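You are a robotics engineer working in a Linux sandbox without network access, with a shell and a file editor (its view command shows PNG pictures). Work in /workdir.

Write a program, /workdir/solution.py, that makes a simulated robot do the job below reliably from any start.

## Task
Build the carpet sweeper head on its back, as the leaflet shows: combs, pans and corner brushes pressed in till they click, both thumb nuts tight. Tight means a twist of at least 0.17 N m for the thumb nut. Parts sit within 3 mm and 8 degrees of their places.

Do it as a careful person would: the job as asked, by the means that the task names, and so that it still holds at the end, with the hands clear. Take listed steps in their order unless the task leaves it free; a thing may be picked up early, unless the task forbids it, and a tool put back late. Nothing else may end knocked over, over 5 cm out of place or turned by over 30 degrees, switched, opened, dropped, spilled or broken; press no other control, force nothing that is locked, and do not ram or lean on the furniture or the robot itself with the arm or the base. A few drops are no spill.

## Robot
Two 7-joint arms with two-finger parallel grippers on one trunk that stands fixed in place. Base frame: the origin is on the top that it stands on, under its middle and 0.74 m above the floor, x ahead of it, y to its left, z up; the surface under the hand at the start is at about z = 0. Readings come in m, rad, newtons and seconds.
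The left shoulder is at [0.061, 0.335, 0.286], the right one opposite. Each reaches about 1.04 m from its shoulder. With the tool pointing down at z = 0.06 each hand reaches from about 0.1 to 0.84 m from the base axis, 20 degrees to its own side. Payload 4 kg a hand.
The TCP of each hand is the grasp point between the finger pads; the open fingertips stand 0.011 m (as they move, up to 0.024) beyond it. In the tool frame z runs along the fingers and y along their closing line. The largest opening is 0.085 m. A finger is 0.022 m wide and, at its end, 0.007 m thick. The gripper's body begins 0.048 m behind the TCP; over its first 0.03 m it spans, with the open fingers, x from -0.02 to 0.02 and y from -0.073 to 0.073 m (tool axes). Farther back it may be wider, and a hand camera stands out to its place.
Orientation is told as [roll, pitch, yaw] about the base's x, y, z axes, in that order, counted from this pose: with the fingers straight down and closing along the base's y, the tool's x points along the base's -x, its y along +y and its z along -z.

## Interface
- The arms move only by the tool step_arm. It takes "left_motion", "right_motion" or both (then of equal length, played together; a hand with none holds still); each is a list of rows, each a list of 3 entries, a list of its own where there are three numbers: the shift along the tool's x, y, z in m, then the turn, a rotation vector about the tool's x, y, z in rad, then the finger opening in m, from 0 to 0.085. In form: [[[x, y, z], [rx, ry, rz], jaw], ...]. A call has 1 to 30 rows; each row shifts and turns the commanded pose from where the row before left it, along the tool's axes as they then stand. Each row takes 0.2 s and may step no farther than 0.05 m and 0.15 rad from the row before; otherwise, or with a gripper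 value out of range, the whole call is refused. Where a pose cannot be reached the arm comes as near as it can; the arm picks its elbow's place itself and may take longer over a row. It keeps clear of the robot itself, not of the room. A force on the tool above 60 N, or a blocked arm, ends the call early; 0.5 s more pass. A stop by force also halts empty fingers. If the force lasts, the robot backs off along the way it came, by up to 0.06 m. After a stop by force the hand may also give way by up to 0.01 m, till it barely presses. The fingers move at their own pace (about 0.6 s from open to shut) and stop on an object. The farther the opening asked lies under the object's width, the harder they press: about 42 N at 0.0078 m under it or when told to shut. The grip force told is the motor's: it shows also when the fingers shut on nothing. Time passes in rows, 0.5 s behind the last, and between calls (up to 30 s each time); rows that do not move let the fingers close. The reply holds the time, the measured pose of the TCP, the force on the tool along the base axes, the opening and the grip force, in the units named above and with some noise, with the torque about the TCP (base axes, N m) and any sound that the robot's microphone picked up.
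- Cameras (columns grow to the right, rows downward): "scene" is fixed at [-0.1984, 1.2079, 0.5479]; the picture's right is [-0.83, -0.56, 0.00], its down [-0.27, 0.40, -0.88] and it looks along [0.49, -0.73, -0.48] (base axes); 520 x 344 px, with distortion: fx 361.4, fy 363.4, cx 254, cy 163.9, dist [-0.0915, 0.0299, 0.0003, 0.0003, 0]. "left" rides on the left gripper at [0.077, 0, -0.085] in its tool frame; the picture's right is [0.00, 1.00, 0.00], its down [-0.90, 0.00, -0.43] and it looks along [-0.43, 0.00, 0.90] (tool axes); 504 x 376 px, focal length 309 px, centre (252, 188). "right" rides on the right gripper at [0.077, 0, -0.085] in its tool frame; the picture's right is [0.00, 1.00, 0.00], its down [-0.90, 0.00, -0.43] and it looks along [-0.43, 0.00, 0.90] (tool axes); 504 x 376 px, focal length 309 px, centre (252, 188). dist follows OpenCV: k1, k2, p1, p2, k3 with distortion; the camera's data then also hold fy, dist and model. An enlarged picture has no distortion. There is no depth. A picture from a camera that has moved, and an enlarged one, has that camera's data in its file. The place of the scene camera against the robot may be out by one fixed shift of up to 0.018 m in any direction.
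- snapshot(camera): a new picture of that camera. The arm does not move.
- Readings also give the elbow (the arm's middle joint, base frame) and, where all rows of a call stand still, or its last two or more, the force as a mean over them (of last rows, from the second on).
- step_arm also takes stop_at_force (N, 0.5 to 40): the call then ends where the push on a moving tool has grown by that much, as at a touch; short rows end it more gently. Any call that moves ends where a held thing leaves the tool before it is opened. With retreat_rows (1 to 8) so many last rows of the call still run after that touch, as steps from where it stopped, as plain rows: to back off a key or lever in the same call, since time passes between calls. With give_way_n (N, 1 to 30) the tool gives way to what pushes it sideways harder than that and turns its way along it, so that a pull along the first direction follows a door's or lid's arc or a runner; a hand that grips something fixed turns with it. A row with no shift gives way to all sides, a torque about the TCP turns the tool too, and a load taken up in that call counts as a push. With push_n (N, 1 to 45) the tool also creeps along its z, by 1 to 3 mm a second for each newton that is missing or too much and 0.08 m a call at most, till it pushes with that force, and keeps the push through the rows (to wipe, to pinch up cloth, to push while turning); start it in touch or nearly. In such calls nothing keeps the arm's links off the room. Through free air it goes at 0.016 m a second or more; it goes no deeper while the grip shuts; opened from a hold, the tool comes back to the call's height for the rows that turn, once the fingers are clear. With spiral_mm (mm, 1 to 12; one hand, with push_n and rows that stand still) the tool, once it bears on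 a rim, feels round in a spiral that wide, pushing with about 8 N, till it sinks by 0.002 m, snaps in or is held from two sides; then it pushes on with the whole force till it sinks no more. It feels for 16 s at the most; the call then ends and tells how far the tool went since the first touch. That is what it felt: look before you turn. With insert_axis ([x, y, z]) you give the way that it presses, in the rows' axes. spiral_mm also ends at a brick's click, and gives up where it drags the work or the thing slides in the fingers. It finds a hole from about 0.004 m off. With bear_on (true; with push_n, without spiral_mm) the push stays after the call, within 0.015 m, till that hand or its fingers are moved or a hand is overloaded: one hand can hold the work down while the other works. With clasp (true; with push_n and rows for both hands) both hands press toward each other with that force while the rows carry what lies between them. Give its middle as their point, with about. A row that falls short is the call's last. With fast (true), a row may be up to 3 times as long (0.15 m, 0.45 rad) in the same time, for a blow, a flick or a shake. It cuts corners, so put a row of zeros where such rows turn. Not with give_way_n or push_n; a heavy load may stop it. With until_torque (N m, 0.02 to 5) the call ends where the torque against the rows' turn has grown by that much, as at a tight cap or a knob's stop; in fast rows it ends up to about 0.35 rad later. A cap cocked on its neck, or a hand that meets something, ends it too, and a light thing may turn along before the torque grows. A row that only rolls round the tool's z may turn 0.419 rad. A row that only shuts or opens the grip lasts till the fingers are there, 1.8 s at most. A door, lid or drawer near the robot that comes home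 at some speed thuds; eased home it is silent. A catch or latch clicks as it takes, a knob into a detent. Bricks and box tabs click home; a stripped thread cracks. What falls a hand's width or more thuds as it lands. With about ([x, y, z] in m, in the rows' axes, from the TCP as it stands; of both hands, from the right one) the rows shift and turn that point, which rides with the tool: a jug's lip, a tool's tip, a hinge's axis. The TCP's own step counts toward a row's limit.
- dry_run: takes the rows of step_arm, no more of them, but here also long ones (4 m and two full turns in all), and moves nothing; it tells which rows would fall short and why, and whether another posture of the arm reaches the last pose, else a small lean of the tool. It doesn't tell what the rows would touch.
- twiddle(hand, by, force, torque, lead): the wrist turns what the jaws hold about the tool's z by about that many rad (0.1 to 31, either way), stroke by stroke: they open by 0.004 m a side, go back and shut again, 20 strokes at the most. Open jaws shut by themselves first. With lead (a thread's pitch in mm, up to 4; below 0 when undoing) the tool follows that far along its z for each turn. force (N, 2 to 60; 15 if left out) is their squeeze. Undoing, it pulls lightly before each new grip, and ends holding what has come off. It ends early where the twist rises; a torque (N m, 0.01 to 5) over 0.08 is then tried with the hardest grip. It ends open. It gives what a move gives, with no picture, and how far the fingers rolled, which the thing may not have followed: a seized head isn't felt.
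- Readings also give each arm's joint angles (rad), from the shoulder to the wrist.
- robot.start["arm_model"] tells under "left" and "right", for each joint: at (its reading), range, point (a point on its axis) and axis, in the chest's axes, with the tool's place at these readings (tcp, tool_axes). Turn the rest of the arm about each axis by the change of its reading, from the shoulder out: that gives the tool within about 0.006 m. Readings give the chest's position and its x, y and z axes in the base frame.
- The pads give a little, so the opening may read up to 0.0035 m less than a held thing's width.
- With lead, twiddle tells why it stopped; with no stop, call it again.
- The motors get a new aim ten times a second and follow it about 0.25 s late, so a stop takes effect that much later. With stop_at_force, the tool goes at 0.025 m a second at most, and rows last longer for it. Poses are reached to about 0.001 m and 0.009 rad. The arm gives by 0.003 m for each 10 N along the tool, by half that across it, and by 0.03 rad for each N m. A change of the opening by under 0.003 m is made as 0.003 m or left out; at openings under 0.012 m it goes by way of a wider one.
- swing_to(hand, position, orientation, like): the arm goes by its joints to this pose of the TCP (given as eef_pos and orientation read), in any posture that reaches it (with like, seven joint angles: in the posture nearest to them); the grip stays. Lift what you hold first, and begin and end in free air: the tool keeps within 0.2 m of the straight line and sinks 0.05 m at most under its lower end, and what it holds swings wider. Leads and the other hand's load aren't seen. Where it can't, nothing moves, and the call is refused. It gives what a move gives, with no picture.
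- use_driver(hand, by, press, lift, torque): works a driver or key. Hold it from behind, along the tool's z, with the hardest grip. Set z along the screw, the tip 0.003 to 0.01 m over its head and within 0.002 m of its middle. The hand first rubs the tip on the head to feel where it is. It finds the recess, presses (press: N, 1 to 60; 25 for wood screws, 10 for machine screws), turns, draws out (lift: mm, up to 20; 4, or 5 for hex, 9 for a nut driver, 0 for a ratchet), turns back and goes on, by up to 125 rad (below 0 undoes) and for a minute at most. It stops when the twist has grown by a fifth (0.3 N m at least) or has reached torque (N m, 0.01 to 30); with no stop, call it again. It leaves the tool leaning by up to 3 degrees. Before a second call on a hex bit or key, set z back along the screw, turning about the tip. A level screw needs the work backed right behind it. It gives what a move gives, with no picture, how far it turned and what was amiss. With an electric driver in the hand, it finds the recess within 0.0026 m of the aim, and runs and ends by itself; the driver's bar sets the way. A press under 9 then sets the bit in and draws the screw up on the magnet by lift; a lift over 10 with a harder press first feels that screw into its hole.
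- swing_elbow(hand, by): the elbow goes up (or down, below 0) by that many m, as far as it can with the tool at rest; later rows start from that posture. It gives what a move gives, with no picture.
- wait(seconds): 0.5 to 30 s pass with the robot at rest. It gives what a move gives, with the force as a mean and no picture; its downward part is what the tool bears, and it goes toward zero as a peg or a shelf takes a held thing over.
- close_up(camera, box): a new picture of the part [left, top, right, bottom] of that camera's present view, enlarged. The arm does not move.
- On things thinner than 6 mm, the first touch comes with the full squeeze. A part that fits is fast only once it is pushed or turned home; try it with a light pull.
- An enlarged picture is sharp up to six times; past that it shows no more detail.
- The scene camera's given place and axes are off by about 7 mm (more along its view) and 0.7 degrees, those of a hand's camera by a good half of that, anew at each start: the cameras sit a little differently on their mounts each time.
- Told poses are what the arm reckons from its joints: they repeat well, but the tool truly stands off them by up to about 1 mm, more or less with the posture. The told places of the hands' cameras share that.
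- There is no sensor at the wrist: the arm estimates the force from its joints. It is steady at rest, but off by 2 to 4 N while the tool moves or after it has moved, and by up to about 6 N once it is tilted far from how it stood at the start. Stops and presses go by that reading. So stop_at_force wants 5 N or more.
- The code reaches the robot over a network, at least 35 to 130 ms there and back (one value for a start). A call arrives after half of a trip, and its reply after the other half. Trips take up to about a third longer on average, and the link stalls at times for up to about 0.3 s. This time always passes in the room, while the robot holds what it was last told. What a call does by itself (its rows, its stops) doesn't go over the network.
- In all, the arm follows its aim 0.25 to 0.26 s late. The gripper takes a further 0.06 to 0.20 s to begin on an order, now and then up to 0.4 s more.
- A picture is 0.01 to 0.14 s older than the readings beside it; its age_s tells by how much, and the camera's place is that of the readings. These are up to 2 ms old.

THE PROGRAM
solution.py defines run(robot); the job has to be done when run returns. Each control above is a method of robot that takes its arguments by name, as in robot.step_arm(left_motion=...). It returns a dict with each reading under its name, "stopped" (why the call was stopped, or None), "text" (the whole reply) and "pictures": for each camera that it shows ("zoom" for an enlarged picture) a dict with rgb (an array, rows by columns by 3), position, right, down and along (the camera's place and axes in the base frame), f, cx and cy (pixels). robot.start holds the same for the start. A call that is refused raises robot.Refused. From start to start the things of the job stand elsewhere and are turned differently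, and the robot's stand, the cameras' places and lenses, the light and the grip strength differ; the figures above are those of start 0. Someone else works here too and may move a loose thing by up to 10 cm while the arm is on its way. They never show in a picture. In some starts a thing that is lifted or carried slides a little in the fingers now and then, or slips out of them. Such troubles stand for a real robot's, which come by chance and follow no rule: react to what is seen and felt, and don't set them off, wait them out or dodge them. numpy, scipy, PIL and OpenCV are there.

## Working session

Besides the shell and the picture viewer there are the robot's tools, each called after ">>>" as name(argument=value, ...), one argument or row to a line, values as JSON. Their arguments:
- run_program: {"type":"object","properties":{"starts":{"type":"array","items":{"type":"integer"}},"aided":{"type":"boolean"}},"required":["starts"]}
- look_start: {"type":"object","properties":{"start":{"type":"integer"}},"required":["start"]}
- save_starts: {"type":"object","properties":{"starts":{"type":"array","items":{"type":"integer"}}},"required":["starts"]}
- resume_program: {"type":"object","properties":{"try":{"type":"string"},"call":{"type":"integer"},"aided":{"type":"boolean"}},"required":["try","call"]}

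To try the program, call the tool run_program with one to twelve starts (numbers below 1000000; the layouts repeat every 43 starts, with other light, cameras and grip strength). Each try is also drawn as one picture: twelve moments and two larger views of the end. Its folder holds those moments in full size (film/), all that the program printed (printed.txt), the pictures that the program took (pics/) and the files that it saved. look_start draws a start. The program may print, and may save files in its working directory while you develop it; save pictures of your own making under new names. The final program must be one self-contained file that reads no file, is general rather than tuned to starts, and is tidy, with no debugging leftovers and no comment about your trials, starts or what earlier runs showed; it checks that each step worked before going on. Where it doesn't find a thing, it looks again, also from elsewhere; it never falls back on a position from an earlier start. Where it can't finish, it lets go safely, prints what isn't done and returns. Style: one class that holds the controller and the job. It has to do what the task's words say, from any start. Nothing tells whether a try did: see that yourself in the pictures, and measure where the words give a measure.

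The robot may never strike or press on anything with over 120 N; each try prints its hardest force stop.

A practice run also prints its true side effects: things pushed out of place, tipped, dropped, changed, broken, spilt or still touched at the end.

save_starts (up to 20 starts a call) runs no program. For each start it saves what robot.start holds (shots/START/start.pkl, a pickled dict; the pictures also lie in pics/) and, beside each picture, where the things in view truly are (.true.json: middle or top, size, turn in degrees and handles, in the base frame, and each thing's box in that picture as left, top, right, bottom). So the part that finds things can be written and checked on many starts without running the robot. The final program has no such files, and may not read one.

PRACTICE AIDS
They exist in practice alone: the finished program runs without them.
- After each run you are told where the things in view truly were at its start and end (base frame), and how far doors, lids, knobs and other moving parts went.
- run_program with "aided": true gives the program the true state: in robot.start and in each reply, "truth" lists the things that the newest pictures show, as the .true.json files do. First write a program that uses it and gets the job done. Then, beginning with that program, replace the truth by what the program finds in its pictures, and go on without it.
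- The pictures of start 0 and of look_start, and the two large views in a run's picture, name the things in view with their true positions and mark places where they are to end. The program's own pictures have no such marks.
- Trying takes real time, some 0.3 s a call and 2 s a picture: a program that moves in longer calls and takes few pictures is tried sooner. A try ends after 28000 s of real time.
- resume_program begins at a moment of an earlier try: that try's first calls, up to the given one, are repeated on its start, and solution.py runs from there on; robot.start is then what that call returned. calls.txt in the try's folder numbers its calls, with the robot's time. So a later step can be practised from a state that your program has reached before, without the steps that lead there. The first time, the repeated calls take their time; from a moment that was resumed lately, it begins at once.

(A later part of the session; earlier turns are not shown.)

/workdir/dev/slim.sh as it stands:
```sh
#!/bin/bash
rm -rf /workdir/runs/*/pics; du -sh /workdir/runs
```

```bash
cd /workdir; bash dev/slim.sh >/dev/null 2>&1; rm -rf runs/035_* runs/034_start{33,34,35,39,44,51}; python3 dev/trs.py 038 79 45 74 | cut -c1-500; for s in 79 45; do echo == $s; grep -E "stroke|tighten|# Trouble" runs/038_start$s/log.txt | awk '/Trouble: the fingers did not shut on the nut/{exit} {print}' | tail -22 | sed 's/; the commanded.*//' | cut -c1-135; done
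```

```text
== 038_start45
 ok ok | v21 c116 pan slipped out of left hand F[v22-25 table 1.00 e1 z20] ok ok | v38 c220 wheel slipped out of right hand F[v39-42 rack 1.00 e1 z30] ok ok ok ok ok ok ok | v87 c470 guard slipped out of left hand F[v88-91 table 1.00 e1 z4] ok | v100 c527 nut slipped out of left hand F[v101-104 table 1.00 e0 z5] ok ok | v125 c861 fingers did not shut on nut F[v126-129 prop 1.00 e1 z60] | v133 c900 nut is not in its place F[v134-137 prop 1.00 e1 z60]+ F[v142-145 prop 1.00 e1 z76]+++++++ | v197 c1
== 038_start74
 ok ok ok | v28 c177 pan slipped out of right hand F[v29-32 table 1.00 e1 z20] ok ok ok ok ok ok ok | v75 c430 guard is not in its place F[v76-79 table 1.00 e2 z4] ok ok ok ok | v108 c789 fingers did not shut on nut F[v109-120 housing 1.00 e1 z60] ok ok ok ok
== 038_start79
 ok ok ok ok ok ok ok ok ok ok ok | v76 c451 fingers did not shut on guard | v77 c456 guard is not in its place F[v78-81 table 1.00 e0 z4] ok ok ok | v98 c774 fingers did not shut on nut F[v99-102 prop 1.00 e1 z59] | v105 c804 nut slipped out of left hand F[v106-109 prop 1.00 e1 z59] | v113 c843 nut is not in its place F[v114-117 prop 1.00 e1 z59]+ F[v122-128 prop 1.00 e0 z59]++++++ | v175 c1110 Not done: 1 x nut, 4 x brush
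== 79
c753 t1390 r insert/tighten/set_jaw n2 [241.7 337.1  80. ] F [-2.71, 0.8, -0.27] o32.0 g0 
c754 t1394 r insert/tighten n18 [246.  328.   75.4] F [-0.6, 1.1, 2.8] o32.4 g1 
c755 t1395 r insert/tighten/settle n2 [242.1 331.3  79.3] F [0.0, 1.5, -1.8] o32.4 g0 
c756 t1396 r insert/tighten/settle n2 [243.7 331.6  81.3] F [-1.7, 0.9, -0.7] o32.4 g0 
c757 t1397 r tighten/shut/set_jaw n2 [243.9 331.7  81.6] F [-1.58, 0.98, 0.44] o23.2 g43 
c758 t1398 r tighten/stroke/bear n4 [243.9 331.7  81.6] F [-2.7, -3.31, 9.03] o23.2 g44 
c759 t1409 r insert/tighten/stroke n27 [239.7 339.2  80.5] F [-5.0, 4.3, 13.9] o23.2 g44 
c760 t1410 r tighten/stroke/bear n4 [241.6 337.   80.4] F [-3.73, 4.41, 8.76] o23.2 g44 
c761 t1412 r insert/tighten/set_jaw n2 [241.6 337.   80.3] F [-2.36, 1.56, -0.1] o32.0 g0 
c762 t1416 r insert/tighten n18 [245.7 328.6  74.9] F [-1.7, -0.4, 5.7] o32.4 g0 
c763 t1417 r insert/tighten/settle n2 [242.  330.5  77.3] F [0.3, 0.6, -0.7] o32.4 g0 
c764 t1418 r insert/tighten/settle n2 [244.1 330.9  79.8] F [-1.4, 1.4, -0.7] o32.4 g0 
c765 t1419 r insert/tighten/settle n2 [243.7 331.8  80.6] F [-1.0, 1.5, -1.8] o32.4 g0 
c766 t1421 r tighten/shut/set_jaw n2 [244.  332.1  80.9] F [-1.12, 1.57, -1.4] o23.6 g43 
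c767 t1422 r tighten/stroke/bear n4 [244.  332.1  80.9] F [-2.08, -2.65, 6.91] o23.6 g44 
c768 t1430 r insert/tighten/stroke n27 [243.3 339.3  79.8] F [-2.8, 7.2, 15.8] o23.6 g44 
c769 t1432 r tighten/stroke/bear n4 [243.4 337.3  79.9] F [-1.17, 5.05, 8.02] o23.6 g44 
c770 t1434 r insert/tighten/set_jaw n2 [243.4 337.3  79.8] F [-1.16, 0.93, -0.75] o32.0 g0 
c771 t1438 r insert/tighten n17 [244.9 328.4  75.3] F [-1.0, 0.8, 4.2] o32.0 g0 
c772 t1439 r insert/tighten/settle n2 [242.8 330.9  77.7] F [0.8, -0.1, -1.1] o32.4 g0 
c773 t1440 r insert/tighten/settle n2 [243.4 331.2  80.2] F [-1.5, 0.6, -1.0] o32.0 g0 
c774 t1441 r tighten/shut/set_jaw n2 [243.6 331.2  80.1] F [-1.14, -0.03, -0.82] o0.0 g34 
== 45
c840 t1521 r insert/tighten/stroke n27 [269.4 329.4  80.1] F [-1.3, 1.6, 15.8] o23.2 g54 
c841 t1522 r tighten/stroke/bear n4 [269.9 326.7  80. ] F [-1.04, 0.97, 8.13] o23.2 g54 
c842 t1524 r insert/tighten/set_jaw n2 [269.9 326.7  79.9] F [-0.32, -1.55, 1.12] o32.1 g0 
c843 t1528 r insert/tighten n18 [273.7 318.1  74.7] F [2.6, -1.9, 2.7] o32.1 g1 
c844 t1530 r insert/tighten/settle n2 [270.7 321.8  81. ] F [1.0, -2.4, -0.3] o32.1 g0 
c845 t1531 r insert/tighten/settle n2 [271.7 322.1  81.7] F [0.8, -1.2, -0.2] o32.1 g0 
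c846 t1532 r tighten/shut/set_jaw n2 [272.  322.4  81.9] F [1.38, -0.43, 0.18] o23.2 g53 
c847 t1534 r tighten/stroke/bear n4 [272.  322.4  81.8] F [0.4, -4.43, 8.57] o23.2 g54 
c848 t1543 r insert/tighten/stroke n27 [268.5 329.   80.7] F [-2.7, 4.7, 14.2] o23.2 g54 
c849 t1544 r tighten/stroke/bear n4 [268.5 328.1  80.8] F [-1.98, 2.82, 8.47] o23.2 g53 
c850 t1546 r insert/tighten/set_jaw n2 [268.4 328.2  80.8] F [0.27, -1.13, -0.08] o32.1 g0 
c851 t1550 r insert/tighten n18 [277.1 317.6  74.6] F [2.2, -1.4, 5.9] o32.1 g1 
c852 t1551 r insert/tighten/settle n2 [268.4 321.5  78.6] F [0.6, -0.9, 1.0] o32.1 g0 
c853 t1553 r insert/tighten/settle n2 [271.2 322.6  79.5] F [0.6, -1.3, -0.2] o32.1 g0 
c854 t1554 r insert/tighten/settle n2 [271.6 321.9  80.7] F [0.9, -0.7, -1.0] o32.1 g0 
c855 t1555 r tighten/shut/set_jaw n2 [271.6 322.1  80.8] F [0.93, -0.4, -0.63] o23.2 g53 
c856 t1556 r tighten/stroke/bear n4 [271.6 322.1  80.8] F [-0.14, -4.3, 7.36] o23.2 g54 
c857 t1560 r insert/tighten/stroke n27 [273.  323.   74.9] F [0.4, -2.4, -0.1] o0.0 g43 stopped in row 8 (right hand): the held thing l
c858 t1561 r tighten/stroke/bear n4 [272.7 323.   74.9] F [0.54, -2.22, -0.23] o0.0 g43 
c859 t1562 r insert/tighten/set_jaw n2 [272.8 323.   75. ] F [0.62, -2.57, 0.27] o32.1 g0 
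c860 t1564 r insert/tighten n5 [271.7 322.   81.1] F [1.2, -1.5, -0.3] o32.1 g0 
c861 t1565 r tighten/shut/set_jaw n2 [271.3 322.3  82.9] F [-0.08, -1.94, 1.06] o0.0 g44 
```

```bash
cd /workdir; ls; ls runs; wc -l src/*; du -sh .
```

```text
__pycache__
dev
pics
runs
shots
solution.py
src
start0
v
034_start31
034_start32
034_start36
034_start37
034_start56
034_start81
038_start45
038_start48
038_start50
038_start52
038_start53
038_start54
038_start59
038_start63
038_start64
038_start74
038_start79
038_start80
   193 src/1_geom.py
    94 src/2_models.py
   279 src/3_vision.py
   336 src/4_finding.py
   415 src/5_planning.py
   793 src/6_builder.py
  2110 total
2.4G	.
```

```bash
cd /workdir; sed -n 1,420p src/6_builder.py
```

```text
class Trouble(Exception):
    """A step went wrong and may be tried again."""


class Refusal(Trouble):
    """The robot refused a call."""


class SweeperBuilder:
    """Drives both arms, keeps track of the things on the table, and does the job."""

    def __init__(self, robot):
        self.robot, self.state, self.sounds = robot, robot.start, ""
        self.jaw = dict.fromkeys(HANDS, OPEN)
        self.mount = dict.fromkeys(HANDS, NOMINAL_MOUNT)
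        self.held = dict.fromkeys(HANDS)
        self.things, self.overview, self.shunned = [new_thing("robot", np.eye(4))], [], []
        self.housing = self.home = None

    # ------------------------------------------------------------ moving

    def ask(self, control, **arguments):
        try:
            reply = getattr(self.robot, control)(**arguments)
        except self.robot.Refused as refusal:
            raise Refusal(f"{control} was refused: {refusal}") from None
        self.sounds += str(reply.get("heard", ""))
        return reply

    def call(self, control, **arguments):
        """Use a control that gives readings, and notice a part that has left the fingers. Gives why it stopped."""
        self.state = self.ask(control, **arguments)
        for hand, part in self.held.items():
            if part and self.jaw[hand] == 0 and self.opening(hand) < 0.4 * part.width:
                self.give_up_hold(hand, self.tool(hand) @ part.tool_part)
                self.lose(part, f"slipped out of the {hand} hand")
        return self.state["stopped"] or ("out of reach" if "out of reach" in self.state["text"] else None)

    def tool(self, hand):
        turn = Rotation.from_euler("xyz", self.state[f"{hand}_orientation"]).as_rotvec()
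        return pose(self.state[f"{hand}_eef_pos"], turn) @ READING_ZERO

    def opening(self, hand):
        return self.state[f"{hand}_opening"]

    def force(self, hand):
        return np.array(self.state.get(f"{hand}_mean force", self.state[f"{hand}_ft_force"]))

    def rows(self, hand, poses, pace=1.0):
        """Rows that lead the tool from where it stands through these poses."""
        rows, last = [], self.tool(hand)
        for goal in poses:
            step = inv(last) @ goal
            way, turn = step[:3, 3], turn_of(step)
            count = int(max(norm(way) / 0.049, norm(turn) / 0.147) / pace) + 1
            rows += [[(way @ pose(turn=turn * k / count)[:3, :3] / count).tolist(), (turn / count).tolist(),
                      self.jaw[hand]]
                     for k in range(count)]
            last = goal
        return rows

    def move(self, hand, *poses, pace=1.0, rest=0, **options):
        """Go through the poses in straight lines, then rest some rows. Gives the reason if the move was stopped."""
        rows = self.rows(hand, poses, pace) + [[[0, 0, 0], [0, 0, 0], self.jaw[hand]]] * rest
        for k in range(0, len(rows), 30):
            stopped = self.call("step_arm", **{f"{hand}_motion": rows[k:k + 30]}, **options)
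            if stopped:
                return stopped
        return None

    def go(self, hand, *poses, **options):
        """A move through free air."""
        if self.move(hand, *poses, **options):
            raise Trouble(f"the {hand} hand was stopped on its way")

    def settle(self, hand, goal, across=0.0005, along=0.0015):
        """Correct the small rest of a move until the tool reads as standing that near the goal."""
        for gain in (1, 0.7, 0.7, 0.5, 0.5, 0.5):
            miss = inv(self.tool(hand)) @ goal
            if max(norm(miss[:2, 3]), 0.08 * norm(turn_of(miss))) < across and abs(miss[2, 3]) < along:
                return
            self.go(hand, self.tool(hand) @ pose(gain * miss[:3, 3], gain * turn_of(miss)), pace=0.3, rest=1)
        if norm((inv(goal) @ self.tool(hand))[:3, 3]) > 0.003:
            raise Trouble(f"the {hand} hand fell short")

    def feel(self, hand, goal, pace=0.1):
        """Move gently towards the goal. Tells whether the hand met something."""
        return self.move(hand, goal, pace=pace, stop_at_force=8) is not None

    def bear(self, hand, push, unloaded):
        """Shift the arm's aim so that it bears straight down with that force; unloaded is its reading in the air."""
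        self.move(hand, pose((self.force(hand) - unloaded - (0, 0, push)) * GIVE) @ self.tool(hand), rest=3)

    def touch_down(self, hand, depth):
        """Lower the held part until it bears lightly, by that depth at most. Gives the force read before."""
        self.move(hand, rest=3)
        unloaded = self.force(hand)
        if self.feel(hand, shift(z=-depth) @ self.tool(hand), pace=0.04):
            self.bear(hand, 3, unloaded)
        return unloaded

    def set_jaw(self, hand, opening):
        self.jaw[hand] = float(min(opening, OPEN))
        self.move(hand, rest=2)

    def back_off(self, hand, way=0.045, pace=0.25):
        """Draw the hand back along its fingers."""
        self.move(hand, reachable(hand, self.tool(hand) @ shift(z=-way), 0), pace=pace, rest=1)

    def swept(self, hand):
        """Points on the hand and on what it holds, in the tool's frame."""
        part = self.held[hand]
        shape = gripper(round((part.width if part else self.jaw[hand]) / MM))
        return np.vstack([shape.fingers[::7], shape.links[::3], shape.body]
                         + ([apply(part.tool_part, SKINS[part.kind][::5])] if part else []))

    def aloft(self, hand, tool):
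        """That tool pose, raised until the hand and its load are at carrying height."""
        return reachable(hand, shift(z=max(0, CARRY_HEIGHT - apply(tool, self.swept(hand))[:, 2].min())) @ tool)

    def room(self, hand, tool):
        """How far the hand and its load would be from the nearest thing."""
        return clearance(apply(tool, self.swept(hand)), self.placed()).min()

    def clear_path(self, hand, goal):
        """The shortest way to the goal, at carrying height or over it, that is clear and suits the arm; or None."""
        start, unfit = self.aloft(hand, self.tool(hand)), []
        needed = min(0.015, self.room(hand, start) - 0.002, self.room(hand, goal) - 0.002)
        for detour in DETOURS:
            if len(unfit) < 6 and all(norm(np.subtract(detour, other)) > 0.09 for other in unfit):
                path = [start] + [self.aloft(hand, tool) for tool in route(hand, start, goal, *detour)][:-1]
                if all(self.room(hand, tool) > needed for tool in path[::3] + path[1::3] + path[2::3]):
                    if self.in_reach(hand, path + [goal]):
                        return path + [goal]
                    unfit.append(detour)
        return None

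    def travel(self, hand, goal):
        """Go to a pose through free air. If the arm has wound itself up, unfold it and begin again."""
        if not self.held[hand]:
            self.jaw[hand] = OPEN
        for wound in (False, True):
            if wound:
                self.unfold(hand)
            path = self.clear_path(hand, goal)
            if path and not self.move(hand, *path, rest=1):
                return
            if path and self.state["stopped"]:
                raise Trouble(f"the {hand} hand was stopped on its way")
        raise Trouble(f"the {hand} hand has no clear way")

    def in_reach(self, hand, path):
        some = path[:-1:1 + len(path) // 20] + path[-1:]
        return "fall short" not in self.ask("dry_run", **{f"{hand}_motion": self.rows(hand, some, pace=20)})["text"]

    def parked(self, hand):
        return gap(self.tool(hand), lookout(hand, BEARINGS[0])) < 0.03

    def park(self, hand):
        """Take a hand out of the other's way, high on its own side."""
        if not self.parked(hand):
            self.travel(hand, lookout(hand, BEARINGS[0]))

    def unfold(self, hand):
        """Raise a hand and swing its arm from any posture to a lookout on its own side, elbow up."""
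        self.move(hand, shift(-0.03, 0, max(0, 0.38 - self.tool(hand)[2, 3])) @ self.tool(hand))
        here = SIDE[hand] * to_polar(hand, self.tool(hand))[1]
        for bearing in sorted(BEARINGS, key=lambda bearing: abs(bearing - here - 0.8) if self.housing else -bearing):
            goal = lookout(hand, bearing)
            orientation = Rotation.from_matrix((goal @ inv(READING_ZERO))[:3, :3]).as_euler("xyz")
            with suppress(Refusal):
                return self.call("swing_to", hand=hand, position=goal[:3, 3].tolist(), orientation=orientation.tolist(),
                                 like=[-bearing, 0.1, 0, 1.6, 0, 1.0, 0])
        raise Trouble(f"the {hand} arm can't be unfolded")

    def withdraw(self):
        """After trouble, draw the empty hands back from whatever they touch, and lift a held part clear."""
        for hand in sorted(HANDS, key=lambda hand: self.held[hand] is not None):
            if self.held[hand]:
                self.go(hand, self.aloft(hand, self.tool(hand)), pace=0.25)
            elif not self.parked(hand):
                if self.jaw[hand] == 0:
                    self.set_jaw(hand, max(NARROWEST, self.opening(hand) + 0.006))
                self.move(hand, reachable(hand, self.tool(hand) @ shift(z=-0.045), 0), pace=0.25, stop_at_force=20)

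    # ------------------------------------------------------------ what is where

    def add(self, thing):
        self.things.append(thing)
        return thing

    def placed(self, but=None):
        """The things whose places are known."""
        return [thing for thing in self.things
                if thing is not but and not (thing.lost or thing.base and thing.base.lost)]

    def loose(self, kind):
        return [thing for thing in self.things if thing.kind == kind and not thing.seat]

    def vacant(self, seats):
        return [seat for seat in seats if not any(thing.seat is seat for thing in self.things)]

    def relocate(self, thing, frame):
        """Note a thing's new place; what it bears goes along."""
        for rider in self.things:
            if rider.base is thing:
                rider.frame = frame @ inv(thing.frame) @ rider.frame
        thing.frame = frame

    def lose(self, thing, how="is not in its place"):
        thing.lost, thing.base, thing.seat = True, None, None
        thing.mistaken.append(thing.frame)
        raise Trouble(f"the {thing.kind} {how}")

    # ------------------------------------------------------------ seeing

    def look(self, hand):
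        picture = self.ask("snapshot", camera=hand)["pictures"][hand]
        return make_view(picture, self.tool(hand), self.mount[hand], self.opening(hand))

    def look_from(self, hand, tool):
        self.park(OTHER[hand])
        self.travel(hand, tool)
        return self.look(hand)

    def look_at(self, point, distance, earlier=()):
        """A picture of a point from about that distance, and from another side than these views."""
        options = [(cost + 0.5 * self.parked(hand), hand, tool) for hand in HANDS
                   for cost, tool in vantages(hand, point, distance, self.placed(), earlier)]
        for _, hand, tool in sorted(options, key=lambda option: option[0]):
            if self.room(hand, tool) > 0.03:
                return self.look_from(hand, tool)
        raise Trouble("there is no place to look from")

    def blockers(self, view, thing):
        """What may hide a thing in a picture."""
        found = bulks(other for other in self.placed(thing) if gap(other.frame, thing.frame) < 0.25)
        for hand, part in self.held.items():
            if part and part is not thing:
                found.append((BULKS[part.kind], self.tool(hand) @ part.tool_part))
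            if not self.parked(hand) and gap(self.tool(hand), view.tool) > 0:
                found.append((gripper(round(self.opening(hand) / MM)).shape, self.tool(hand)))
        return found

    def calibrate(self, hand, views):
        """Find how the camera sits on the hand from where the open fingers show in its pictures."""
        fingers = Record(**vars(views[0]))
        fingers.image, fingers.camera = np.mean([view.image for view in views], axis=0), NOMINAL_MOUNT
        fingers.hand = OPEN_PADS, shift(z=-1)
        error, _ = align(OPEN_PADS, np.eye(4), [fingers], [0.004] * 3 + [0.007] * 3, NOMINAL_MOUNT)
        self.mount[hand] = inv(error) @ NOMINAL_MOUNT
        for view in views:
            view.camera = view.tool @ self.mount[hand]

    def survey(self):
        """Look over the whole table and find the kit. What isn't seen counts as lost, to be searched for."""
        self.things, self.overview = self.things[:1], []
        for hand in sorted(HANDS, key=lambda hand: -SIDE[hand] * self.tool(hand)[1, 3]):
            self.unfold(hand)
            self.park(hand)
        for hand in HANDS:
            views = [self.look_from(hand, lookout(hand, bearing)) for bearing in BEARINGS]
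            self.calibrate(hand, views)
            self.overview += views
        self.housing, = self.take_stock("housing", 1, shift(x=0.4), 1.2)
        if self.housing.lost:
            self.find_again(self.housing)
        self.home = self.housing.frame
        leaflet = self.add(new_thing("leaflet", find_leaflet(self.overview, self.home)))
        self.add(new_thing("wall", shift(x=leaflet.frame[0, 3])))
        for kind, count in STOCK.items():
            for thing in self.take_stock(kind, count, self.home, 0.5 if count == 1 else 0.75):
                for part, frame in contents(kind, thing.frame):
                    self.add(new_thing(part, frame, base=thing))
        spread = [thing.frame[1, 3] for thing in self.things if thing.kind in SHAPES]
        self.add(new_thing("fence", shift(y=max(spread) + 0.22)))
        self.add(new_thing("fence", shift(y=min(spread) - 0.22) @ spin(z=PI)))

    def take_stock(self, kind, count, near, within):
        found = sightings(kind, self.overview, TILTS[kind] if kind == "comb" else [0], self.placed(), near, within)
        if kind == "rack":
            found.sort(key=lambda rack: -rack.quality - min(
                likeness(*wheel, self.overview) for wheel in contents(kind, rack.frame)))
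        things = [new_thing(kind, sighting.frame) for sighting in found[:count]]
        things += [new_thing(kind, near, lost=True) for _ in range(count - len(things))]
        return [self.add(thing) for thing in things]

    def sweep(self, point):
        """Pictures for a search: one round that point, then of the whole table from the nearest lookouts on."""
        with suppress(Trouble):
            yield self.look_at(point, 0.42)
        posts = [(hand, lookout(hand, bearing, radius))
                 for radius in (0.43, 0.66) for hand in HANDS for bearing in BEARINGS]
        for hand, tool in sorted(posts, key=lambda post: gap(post[1] @ NOMINAL_MOUNT, pose(point))):
            with suppress(Trouble):
                if self.room(hand, tool) > 0.02:
                    yield self.look_from(hand, tool)

    def find_again(self, thing):
        """Search for a lost thing, asking less of a match the longer it takes."""
        def merit(sighting):
            misses = sum(gap(sighting.frame, frame) < 0.01 for frame in thing.mistaken)
            return sighting.quality - 0.3 * gap(sighting.frame, thing.frame) - 0.07 * misses

        kind, found, examined = thing.kind, [], []
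        for count, view in enumerate(self.sweep(thing.frame[:3, 3])):
            if kind in BASES:
                for sighting in sightings(kind, [view], [0], self.placed(), thing.frame, 1.0):
                    frame = min(sighting.frame @ HALF_TURNS, key=lambda at: norm(turn_of(inv(at) @ thing.frame)))
                    found.append(new_thing(kind, frame))
                    found[-1].quality = sighting.quality
            else:
                fresh = [stray for stray in strays(kind, view, self.placed())
                         if merit(stray) > 0.3 and all(gap(stray.frame, frame) > 0.025 for frame in examined)]
                for stray in sorted(fresh, key=merit, reverse=True)[:2]:
                    if max(map(merit, found), default=0) < 0.6:
                        examined.append(stray.frame)
                        with suppress(Trouble):
                            found.append(self.examine(kind, stray.frame[:3, 3]))
            best = max(found, key=merit, default=None)
            if best and merit(best) > 0.52 - 0.015 * count:
                thing.lost, thing.base, thing.seat, thing.propped = False, best.base, best.seat, best.propped
                return self.relocate(thing, best.frame)
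        raise Trouble(f"the {kind} was not found")

    def examine(self, kind, point):
        """Look closely at a point from three sides, and tell how a part of that kind would lie there."""
        views, niches = [], []
        for _ in range(3):
            views.append(self.look_at(point, 0.25, views))
        for base in self.placed():
            if base.kind in BASES and clearance(point[None], [base], table=False)[0] < 0.05:
                view = max(views, key=lambda view: shown_share(view, apply(base.frame, SHAPES[base.kind].filling)))
                frame, share = measure(base.kind, base.frame, view, 1, self.blockers(view, base))
                self.relocate(base, frame if share > 0.5 else base.frame)
                niches += [new_thing(kind, at, base) for part, at in contents(base.kind, base.frame) if part == kind]
        for seat in self.vacant([seat for step in LEAFLET for seat in step if seat.kind == kind]):
            place = self.housing.frame @ seat.place
            if kind in LAID_IN:
                niches.append(new_thing(kind, place, self.housing, seat))
            elif kind == "nut":
                niches += [new_thing(kind, place @ shift(z=z), self.housing) for z in (0.001, 0.003, 0.005)]
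            else:
                niches.append(new_thing(kind, place @ shift(z=0.003), propped=True))
        return identify(kind, views, point, self.placed(), niches)

    def track(self, view, thing):
        """Measure anew a thing that rests on the table, on a base that has just been measured, or anyhow."""
        blockers = self.blockers(view, thing)
        if thing.base:
            frame, quality = fit_edges(thing.kind, thing.frame, [view], ON_BASE, blockers, thing.frame)
        elif thing.propped:
            frame, quality = fit_edges(thing.kind, thing.frame, [view], LEANING, blockers)
        else:
            rest = levelled(thing.kind, thing.frame)
            frame, quality = measure(thing.kind, rest, view, 1, blockers)
            wider, better = measure(thing.kind, rest, view, 4, blockers)
            if better > quality + 0.05:
                frame, quality = wider, better
        if quality < (0.3 if thing.kind == "brush" or thing.propped else 0.4 if thing.base else 0.5):
            self.lose(thing)
        self.relocate(thing, frame if thing.base or thing.propped else levelled(thing.kind, frame))
        thing.mistaken = []

    def check_hold(self, hand, view):
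        """See by its tracing whether the held part has slid in the fingers, and note where it now lies."""
        part = self.held[hand]
        expected, about = view.tool @ part.tool_part, plumb(view.tool)
        frame, share = align(part.tracing, expected, [view], SLID, about)
        if share < 0.7:
            askew, better = align(part.tracing, expected, [view], ASKEW, about)
            if better > share + 0.08:
                frame, share = askew, better
        if share < 0.35:
            part.regrip = True
            raise Trouble(f"the {part.kind} is not seen as it was gripped")
        part.tool_part = inv(view.tool) @ frame

    # ------------------------------------------------------------ handling parts

    def plan(self, part, seat):
        """How to take a part: so that it can go straight to its seat, or else in the easiest way."""
        kind, others, place = part.kind, self.placed(part), self.housing.frame @ seat.place
        plans = [best_grip(kind, [part.frame, place], others, self.shunned, ways=SEATING[kind])]
        for hand in HANDS if plans[0].cost > 8 else ():
            plans.append(best_grip(kind, [part.frame], others, self.shunned, [hand]))
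            plans[-1].cost += 8 + min(5, best_grip(kind, [place], others, self.shunned,
                                                   [OTHER[hand]], SEATING[kind]).cost)
        return min(plans, key=lambda plan: plan.cost)

    def fetch(self, seats):
        """Pick up the part that is easiest to bring to one of these seats."""
        parts = self.loose(seats[0].kind)
        for part in parts:
            if part.base is self.housing:
                return self.finish_nut(part, seats)
        parts = [part for part in parts if part.propped] or parts
        plans = [[self.plan(part, seat) for seat in seats] for part in parts]
        costs = np.array([[min(plan.cost, 99) for plan in row] for row in plans])
        i, j = min(zip(*linear_sum_assignment(costs)), key=lambda pair: costs[pair])
        if plans[i][j].cost == np.inf:
            if clearance(upright(parts[i].frame)[None, :3, 3], [self.housing], table=False)[0] > 0.002:
                self.make_room(partial(taking_cost, parts[i]))
            self.lose(parts[i], "is out of reach")
        hand, parts[i].goal = plans[i][j].hand, seats[j]
        self.take(parts[i], plans[i][j])
        self.go(hand, shift(z=0.03) @ self.tool(hand), pace=0.2)

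    def take(self, part, plan):
        """Come in on a resting part, looking at it twice on the way, and grip it."""
        hand, grip = plan.hand, plan.grip
        part_tool = inv(part.frame) @ plan.frames[0] @ grip.tool

        def locate(view):
            for thing in filter(None, (part.base, part)):
                self.track(view, thing)
            return part.frame @ part_tool

        self.shunned.append((hand, part.frame @ part_tool))
        tool = locate(self.look_from(hand, reachable(hand, part.frame @ part_tool @ shift(z=-0.115))))
```

```bash
cd /workdir; sed -n 420,800p src/6_builder.py
```

```text
        tool = locate(self.look_from(hand, reachable(hand, part.frame @ part_tool @ shift(z=-0.115))))
        if (crowding(tool, grip.width, grip.slack, self.placed(part), LEEWAY) == np.inf
                or not self.in_reach(hand, [tool @ shift(z=-0.04), tool])):
            raise Trouble(f"the {part.kind} can't be gripped that way")
        self.stand_off(hand, grip, tool)
        tool = locate(self.look(hand))
        tumbled = part.kind not in ("wheel", "roller") and (part.propped or part.frame[2, 2] < 0.9)
        self.grip(hand, part, grip, tool)
        part.regrip = tumbled or grip.cost >= 2
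        self.shunned.pop()

    def stand_off(self, hand, grip, tool):
        self.jaw[hand] = max(NARROWEST, grip.width + 2 * grip.slack)
        self.go(hand, tool @ shift(z=-0.04), pace=0.6, rest=2)

    def shut(self, hand, grip, kind):
        self.set_jaw(hand, 0)
        if abs(self.opening(hand) - grip.width) > min(0.004, 0.6 * grip.width):
            raise Trouble(f"the fingers did not shut on the {kind}")

    def grip(self, hand, part, grip, tool):
        """Move in from the stand-off, shut the fingers on the part and measure how it lies between them."""
        self.settle(hand, tool @ shift(z=-0.04), 0.0008, 0.003)
        if self.feel(hand, tool):
            raise Trouble(f"the fingers met something at the {part.kind}")
        self.settle(hand, tool)
        self.shut(hand, grip, part.kind)
        view = self.look(hand)
        miss = inv(view.tool) @ tool
        expected = view.tool @ pose(miss[:3, 3] * (1, 0, 1), turn_of(miss) * (0, 1, 0)) @ inv(tool) @ part.frame
        blockers = self.blockers(view, part)
        guesses = [(expected, spread) for spread in ((TUMBLED,) if part.propped else (GRIPPED, TUMBLED))]
        frame, share = best_fit(part.kind, guesses, view, blockers, plumb(view.tool), margin=0.2)
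        if share < 0.25:
            raise Trouble(f"the {part.kind} is not seen between the fingers")
        self.things, self.held[hand] = [thing for thing in self.things if thing is not part], part
        part.tool_part, part.width, part.slack = inv(view.tool) @ frame, grip.width, grip.slack
        part.tracing, part.base = trace(BULKS[part.kind], frame, view, blockers), None
        part.regrip = part.propped = False

    def present_grip(self, hand):
        part = self.held[hand]
        return Record(tool=inv(part.tool_part), width=part.width, slack=part.slack)

    def give_up_hold(self, hand, frame):
        part, self.held[hand] = self.held[hand], None
        self.relocate(self.add(part), frame)

    def release(self, hand, grip):
        """Open the fingers a little and draw them back."""
        self.set_jaw(hand, max(NARROWEST, grip.width + 2 * grip.slack))
        self.back_off(hand)

    def let_go(self, hand, frame):
        """Leave the held part, which rests at that pose."""
        grip = self.present_grip(hand)
        self.give_up_hold(hand, frame)
        self.release(hand, grip)

    def deliver(self, hand):
        """Take the held part to its seat or, if this grip can't, a stage nearer."""
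        part, grip, things = self.held[hand], self.present_grip(hand), self.placed()
        place = self.housing.frame @ part.goal.place
        self.park(OTHER[hand])
        if not part.regrip:
            if part.kind == "nut":
                frame, sweep = screwing_arc(hand, place, grip, things)
            else:
                frame, sweep = best_hold(hand, part.kind, place, grip, things, self.shunned, LEEWAY)[1], 0
            if frame is not None:
                return self.insert(hand, frame, sweep)
        spot = find_relay(hand, part.kind, grip, resting(part.kind), place, things, self.overview)
        meeting = self.plan_meeting(hand, place) if spot is None else None
        if meeting:
            return self.hand_over(hand, meeting)
        for rest in TIPPED_RESTS.get(part.kind, ()) if spot is None else ():
            spot = find_relay(hand, part.kind, grip, rest, place, things, self.overview)
            if spot is not None:
                self.shunned.append((hand, spot @ grip.tool))
                break
        if spot is None:
            part.regrip = False
            raise Trouble(f"there is no way to bring the {part.kind} to its seat")
        return self.set_down(hand, spot)

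    def set_down(self, hand, frame):
        part = self.held[hand]
        goal = frame @ inv(part.tool_part)
        self.travel(hand, self.aloft(hand, goal))
        if not self.feel(hand, shift(z=0.01) @ goal):
            self.settle(hand, shift(z=0.01) @ goal, 0.001, 0.003)
            self.touch_down(hand, 0.014)
        self.let_go(hand, laid_flat(part.kind, frame))

    def plan_meeting(self, giver, place):
        """Where the other hand can take the held part in the air, by a grip that can seat it or stand it upright."""
        kind, given = self.held[giver].kind, self.present_grip(giver)
        ranked = sorted(SEATING[kind], key=lambda grip: grip.cost + min(
            best_hold(OTHER[giver], kind, place, grip, self.placed())[0], 23 + 3 * grip.tool[2, 2]))
        return next(filter(None, (find_meeting(giver, given, kind, grip, self.placed(), self.shunned)
                                  for grip in ranked[:12])), None)

    def hand_over(self, giver, meeting):
        taker, part, given, grip = OTHER[giver], self.held[giver], self.present_grip(giver), meeting.grip
        self.shunned.append((taker, meeting.taker))
        self.travel(giver, meeting.giver)
        self.travel(taker, meeting.taker @ shift(z=-0.11))
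        view = self.look(taker)
        expected, blockers = self.tool(giver) @ part.tool_part, self.blockers(view, part)
        outline = align(BULKS[part.kind], expected, [view], PASSED, self.tool(giver), blockers, COLOURS[part.kind])[0]
        guesses = (expected, PASSED), (outline, np.multiply(PASSED, 0.3))
        part.frame, share = best_fit(part.kind, guesses, view, blockers, self.tool(giver))
        if share < 0.45:
            raise Trouble(f"the {taker} hand does not see the {part.kind}")
        tool = part.frame @ given.tool @ inv(meeting.giver) @ meeting.taker
        self.stand_off(taker, grip, tool)
        self.grip(taker, part, grip, tool)
        self.held[giver] = None
        self.shunned.pop()
        self.release(giver, given)
        self.back_off(giver, 0.06, pace=1)

    def drag(self, plan):
        """Slide the housing over the table, and look where it has come to stand."""
        hand, housing = plan.hand, self.housing
        self.take(housing, plan)
        try:
            self.go(hand, plan.goal @ inv(upright(housing.frame)) @ self.tool(hand),
                    pace=0.05, rest=2, stop_at_force=25)
        finally:
            if self.held[hand]:
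                self.let_go(hand, upright(self.tool(hand) @ housing.tool_part))
        self.track(self.look_at(housing.frame[:3, 3], 0.4), housing)

    def make_room(self, cost_of):
        """Drag the housing a little if that eases a piece of work. Tells whether it did."""
        plan = find_room(self.housing, self.home, cost_of, self.placed(self.housing), self.shunned)
        if plan:
            self.drag(plan)
        return plan is not None

    def bring_home(self):
        """Drag the housing back if the work has taken it far from where it stood."""
        if self.housing.lost:
            self.find_again(self.housing)
        for _ in range(3):
            miss = inv(self.home) @ self.housing.frame
            if norm(miss[:2, 3]) < 0.035 and norm(turn_of(miss)) < 0.35:
                return
            plans = (drag_plan(self.housing, self.home @ pose(rest * miss[:3, 3], rest * turn_of(miss)),
                               self.placed(self.housing), self.shunned) for rest in (0, 0.3, 0.6))
            plan = next(filter(None, plans), None)
            if plan:
                self.drag(plan)
        raise Trouble("the housing is not back in its place")

    # ------------------------------------------------------------ seating parts

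    def overlook(self, hand, tool):
        """A free pose a little over that one from which the camera sees the most of the housing."""
        points = apply(self.housing.frame, SHAPES["housing"].points[::8])
        poses = [shift(x, y, z) @ tool for x, y, z in product((0, -0.04, 0.04), (0, -0.04, 0.04), (0.07, 0.04))]
        poses.sort(key=lambda over: gap(over, tool) + 0.01 * strain(hand, over) - in_sight(over, points))
        return next((over for over in poses if strain(hand, over) < np.inf and self.room(hand, over) > 0.012), tool)

    def take_aim(self, hand, entry):
        """Find the housing from above, come down to the entry pose, and measure part and housing in one picture."""
        self.travel(hand, self.overlook(hand, self.aloft(hand, entry())))
        view = self.look(hand)
        self.check_hold(hand, view)
        self.track(view, self.housing)
        self.go(hand, self.aloft(hand, entry()), entry(), pace=0.4, rest=1)
        self.settle(hand, entry(), 0.001, 0.003)
        view = self.look(hand)
        self.check_hold(hand, view)
        guesses = [(self.housing.frame, np.multiply(STAYED, doubt)) for doubt in (1, 0.4)]
        frame, share = best_fit("housing", guesses, view, self.blockers(view, self.housing))
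        if share < 0.35:
            raise Trouble("the housing is not where it just was")
        self.relocate(self.housing, frame)

    def insert(self, hand, frame, sweep):
        """Put the held part into its seat, where it is to have that pose.

        If it catches, try a little aside: away from the end that got tipped up in the fingers, or else to each side.
        """
        part, place = self.held[hand], inv(self.housing.frame) @ frame
        entry, aside = ENTRIES[part.kind][0], PROBES[0]

        def goal(height=0.0):
            return self.housing.frame @ shift(z=height) @ place @ inv(part.tool_part)

        self.shunned.append((hand, goal()))
        self.sounds = ""
        for count, probe in enumerate(PROBES):
            before = part.tool_part
            self.take_aim(hand, lambda: goal(entry))
            tipping = turn_of(part.tool_part @ inv(before))[1]
            aside = aside - (np.sign(tipping) * 1.3 * MM, 0) if count and abs(tipping) > 0.025 else probe
            if crowding(goal(), part.width, part.slack, self.placed(), LEEWAY) == np.inf:
                raise Trouble(f"the {part.kind} has slid too far in the fingers")
            if not self.in_reach(hand, [goal()]):
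                raise Trouble(f"the {hand} hand does not reach the seat of the {part.kind}")
            if self.lower(hand, pose(plumb(goal())[:3, :2] @ aside) @ goal()):
                break
        else:
            part.regrip = True
            raise Trouble(f"the {part.kind} does not go into its seat")
        self.shunned.pop()
        if part.kind == "nut":
            return self.tighten(hand, sweep)
        part.base, part.seat, spot = self.housing, part.goal, (self.tool(hand) @ part.tool_part)[:2, 3]
        self.let_go(hand, self.housing.frame @ part.seat.place)
        if part.kind in LAID_IN:
            self.confirm(hand, part)
        elif not self.clicked():
            self.press_on_top(hand, part, spot)

    def lower(self, hand, seated):
        """Lower the held part towards the tool pose at which it is seated. Tells whether it went in."""
        kind = self.held[hand].kind

        def height():
            return self.tool(hand)[2, 3] - seated[2, 3]

        for k, stage in enumerate(ENTRIES[kind]):
            if k and self.feel(hand, shift(z=stage) @ seated):
                return False
            self.settle(hand, shift(z=stage) @ seated)
        unloaded = self.touch_down(hand, height() + 0.005)
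        if kind in LAID_IN:
            return abs(height()) < 0.0023
        if kind == "nut":
            if height() < 0.0115:
                self.move(hand, rest=2, push_n=5, spiral_mm=3)
                self.bear(hand, 1, unloaded)
            return height() < 0.0078
        return (height() < 0.0065 and (self.press(hand, unloaded) or kind == "brush")) or self.clicked()

    def clicked(self):
        return "snap" in self.sounds or "click" in self.sounds

    def press(self, hand, unloaded):
        """Press harder and harder until the part clicks home. Tells whether it did."""
        for push in PUSHES:
            clicked = self.clicked()
            self.bear(hand, push, unloaded)
            if clicked:
                break
        self.bear(hand, 2, unloaded)
        return self.clicked()

    def press_on_top(self, hand, part, spot):
        """Press a part that slid in the fingers before it clicked, with the shut fingertips on its top."""
        self.set_jaw(hand, 0)
        tips = apply(self.tool(hand), gripper(0).fingers)
        lowest = tips[tips[:, 2] < tips[:, 2].min() + 0.0006].mean(0)
        over = pose((*spot, part.frame[2, 3] + BULKS[part.kind].high[2] + 0.011) - lowest) @ self.tool(hand)
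        self.settle(hand, over, 0.001, 0.003)
        clicked = self.press(hand, self.touch_down(hand, 0.015))
        self.back_off(hand)
        if not clicked:
            self.lose(part, "does not click home")

    def stroke(self, hand, angle, pace):
        """Turn the gripped nut, short of the wrist's stop and under a push that keeps the housing from turning along.

        Gives how far it went, and whether the torque ended it.
        """
        start, unloaded = self.tool(hand), self.force(hand)
        angle = max(0.5, min(angle, WRIST_STOP - SIDE[hand] * self.state[f"{hand}_joint angles"][6]))
        self.bear(hand, 15, unloaded)
        stopped = self.move(hand, self.tool(hand) @ spin(z=angle), pace=pace, push_n=15, until_torque=TIGHT)
        self.bear(hand, 0, unloaded)
        return turn_of(inv(start) @ self.tool(hand))[2], "torque" in (stopped or "")

    def tighten(self, hand, sweep):
        """Run the held nut down its stud until it bears the torque thrice in a row, the fingertips off the guard."""
        nut, grip, ready = self.held[hand], self.present_grip(hand), self.tool(hand)
        ready[:3, 3] = *(ready @ nut.tool_part)[:2, 3], nut.goal.place[2, 3] + fingertip(grip.width) + 0.005
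        self.relocate(self.housing, shift(*(ready - self.housing.frame @ nut.goal.place)[:2, 3]) @ self.housing.frame)
        self.give_up_hold(hand, self.housing.frame @ nut.goal.place)
        nut.lost = True
        turned, stops = self.stroke(hand, sweep, 0.6)
        while turned < WHOLE_THREAD and stops < 3:
            self.set_jaw(hand, grip.width + 2 * grip.slack)
            self.go(hand, ready, rest=1)
            self.settle(hand, ready, 0.001, 0.001)
            self.shut(hand, grip, "nut")
            angle, resisted = self.stroke(hand, 0.9, 0.25) if stops else self.stroke(hand, sweep, 0.6)
            turned, stops = turned + angle, stops + 1 if resisted else 0
        self.release(hand, grip)
        if stops < 3:
            nut.lost, nut.propped, nut.frame = False, True, nut.frame @ FLIPS["nut"][1]
            raise Trouble("the nut spins freely, as it does when upside down")
        nut.lost, nut.base, nut.seat = False, self.housing, nut.goal
        self.confirm(hand, nut)

    def finish_nut(self, nut, seats):
        """Tighten a nut that sits on its stud already."""
        nut.goal = min(seats, key=lambda seat: gap(self.housing.frame @ seat.place, nut.frame))
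        others = self.placed(nut)
        plan = best_grip("nut", [nut.frame], others, self.shunned, ways=SEATING["nut"])
        frame, sweep = screwing_arc(plan.hand, nut.frame, plan.grip, others) if plan.cost < np.inf else (None, 0)
        if frame is None:
            self.lose(nut, "is out of reach")
        self.take(nut, Record(hand=plan.hand, grip=plan.grip, frames=[frame]))
        self.tighten(plan.hand, sweep)

    def confirm(self, hand, part):
        """Look whether a part that gives no click lies in its seat."""
        self.jaw[hand] = OPEN
        self.back_off(hand, 0.06, pace=1)
        view = self.look(hand)
        self.track(view, self.housing)
        frame, share = fit_edges(part.kind, part.frame, [view], ON_BASE, self.blockers(view, part), part.frame)
        miss = inv(part.frame) @ frame
        if share < 0.3 or norm(miss[:3, 3]) > 0.003 or norm(turn_of(miss)) > 0.12:
            self.lose(part, "does not lie in its seat")

    # ------------------------------------------------------------ the job

    def fill_a_seat(self, step):
        """Work on until one more seat of this step is filled."""
        seats = self.vacant(step)
        for _ in range(12):
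            if len(self.vacant(step)) < max(len(seats), 1) or not seats:
                return
            parts = self.loose(seats[0].kind)
            lost = [thing for thing in [self.housing] + [part.base or part for part in parts] if thing.lost]
            holding = [hand for hand in HANDS if self.held[hand]]
            if lost:
                self.find_again(lost[0])
            elif holding:
                self.deliver(holding[0])
            elif any(part.propped for part in parts) or not self.make_room(partial(seating_cost, seats)):
                self.fetch(seats)
        raise Trouble(f"the {seats[0].kind} gets no nearer to its seat")

    def put_down(self, hand):
        """Put down what a hand may still hold."""
        if self.held[hand]:
            self.feel(hand, shift(z=-self.tool(hand)[2, 3]) @ self.tool(hand))
            self.let_go(hand, self.tool(hand) @ self.held[hand].tool_part)

    def persist(self, tries, action, *arguments):
        """Do something, and after each trouble withdraw and begin again. Tells whether it got done."""
        for count in range(tries):
            try:
                if count:
                    self.withdraw()
                action(*arguments)
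                return True
            except Trouble as trouble:
                print(f"Trouble: {trouble}.")
        return False

    def run(self):
        going = self.persist(3, self.survey)
        for step in LEAFLET:
            while going and self.vacant(step):
                going = self.persist(10, self.fill_a_seat, step)
        for hand in HANDS:
            self.persist(5, self.put_down, hand)
        if self.home is not None:
            self.persist(3, self.bring_home)
        for hand in HANDS:
            self.persist(5, self.park, hand)
        undone = [f"{len(self.vacant(step))} x {step[0].kind}" for step in LEAFLET if self.vacant(step)]
        print(f"Not done: {', '.join(undone)}." if undone else "The sweeper head is built.")


def run(robot):
    SweeperBuilder(robot).run()
```

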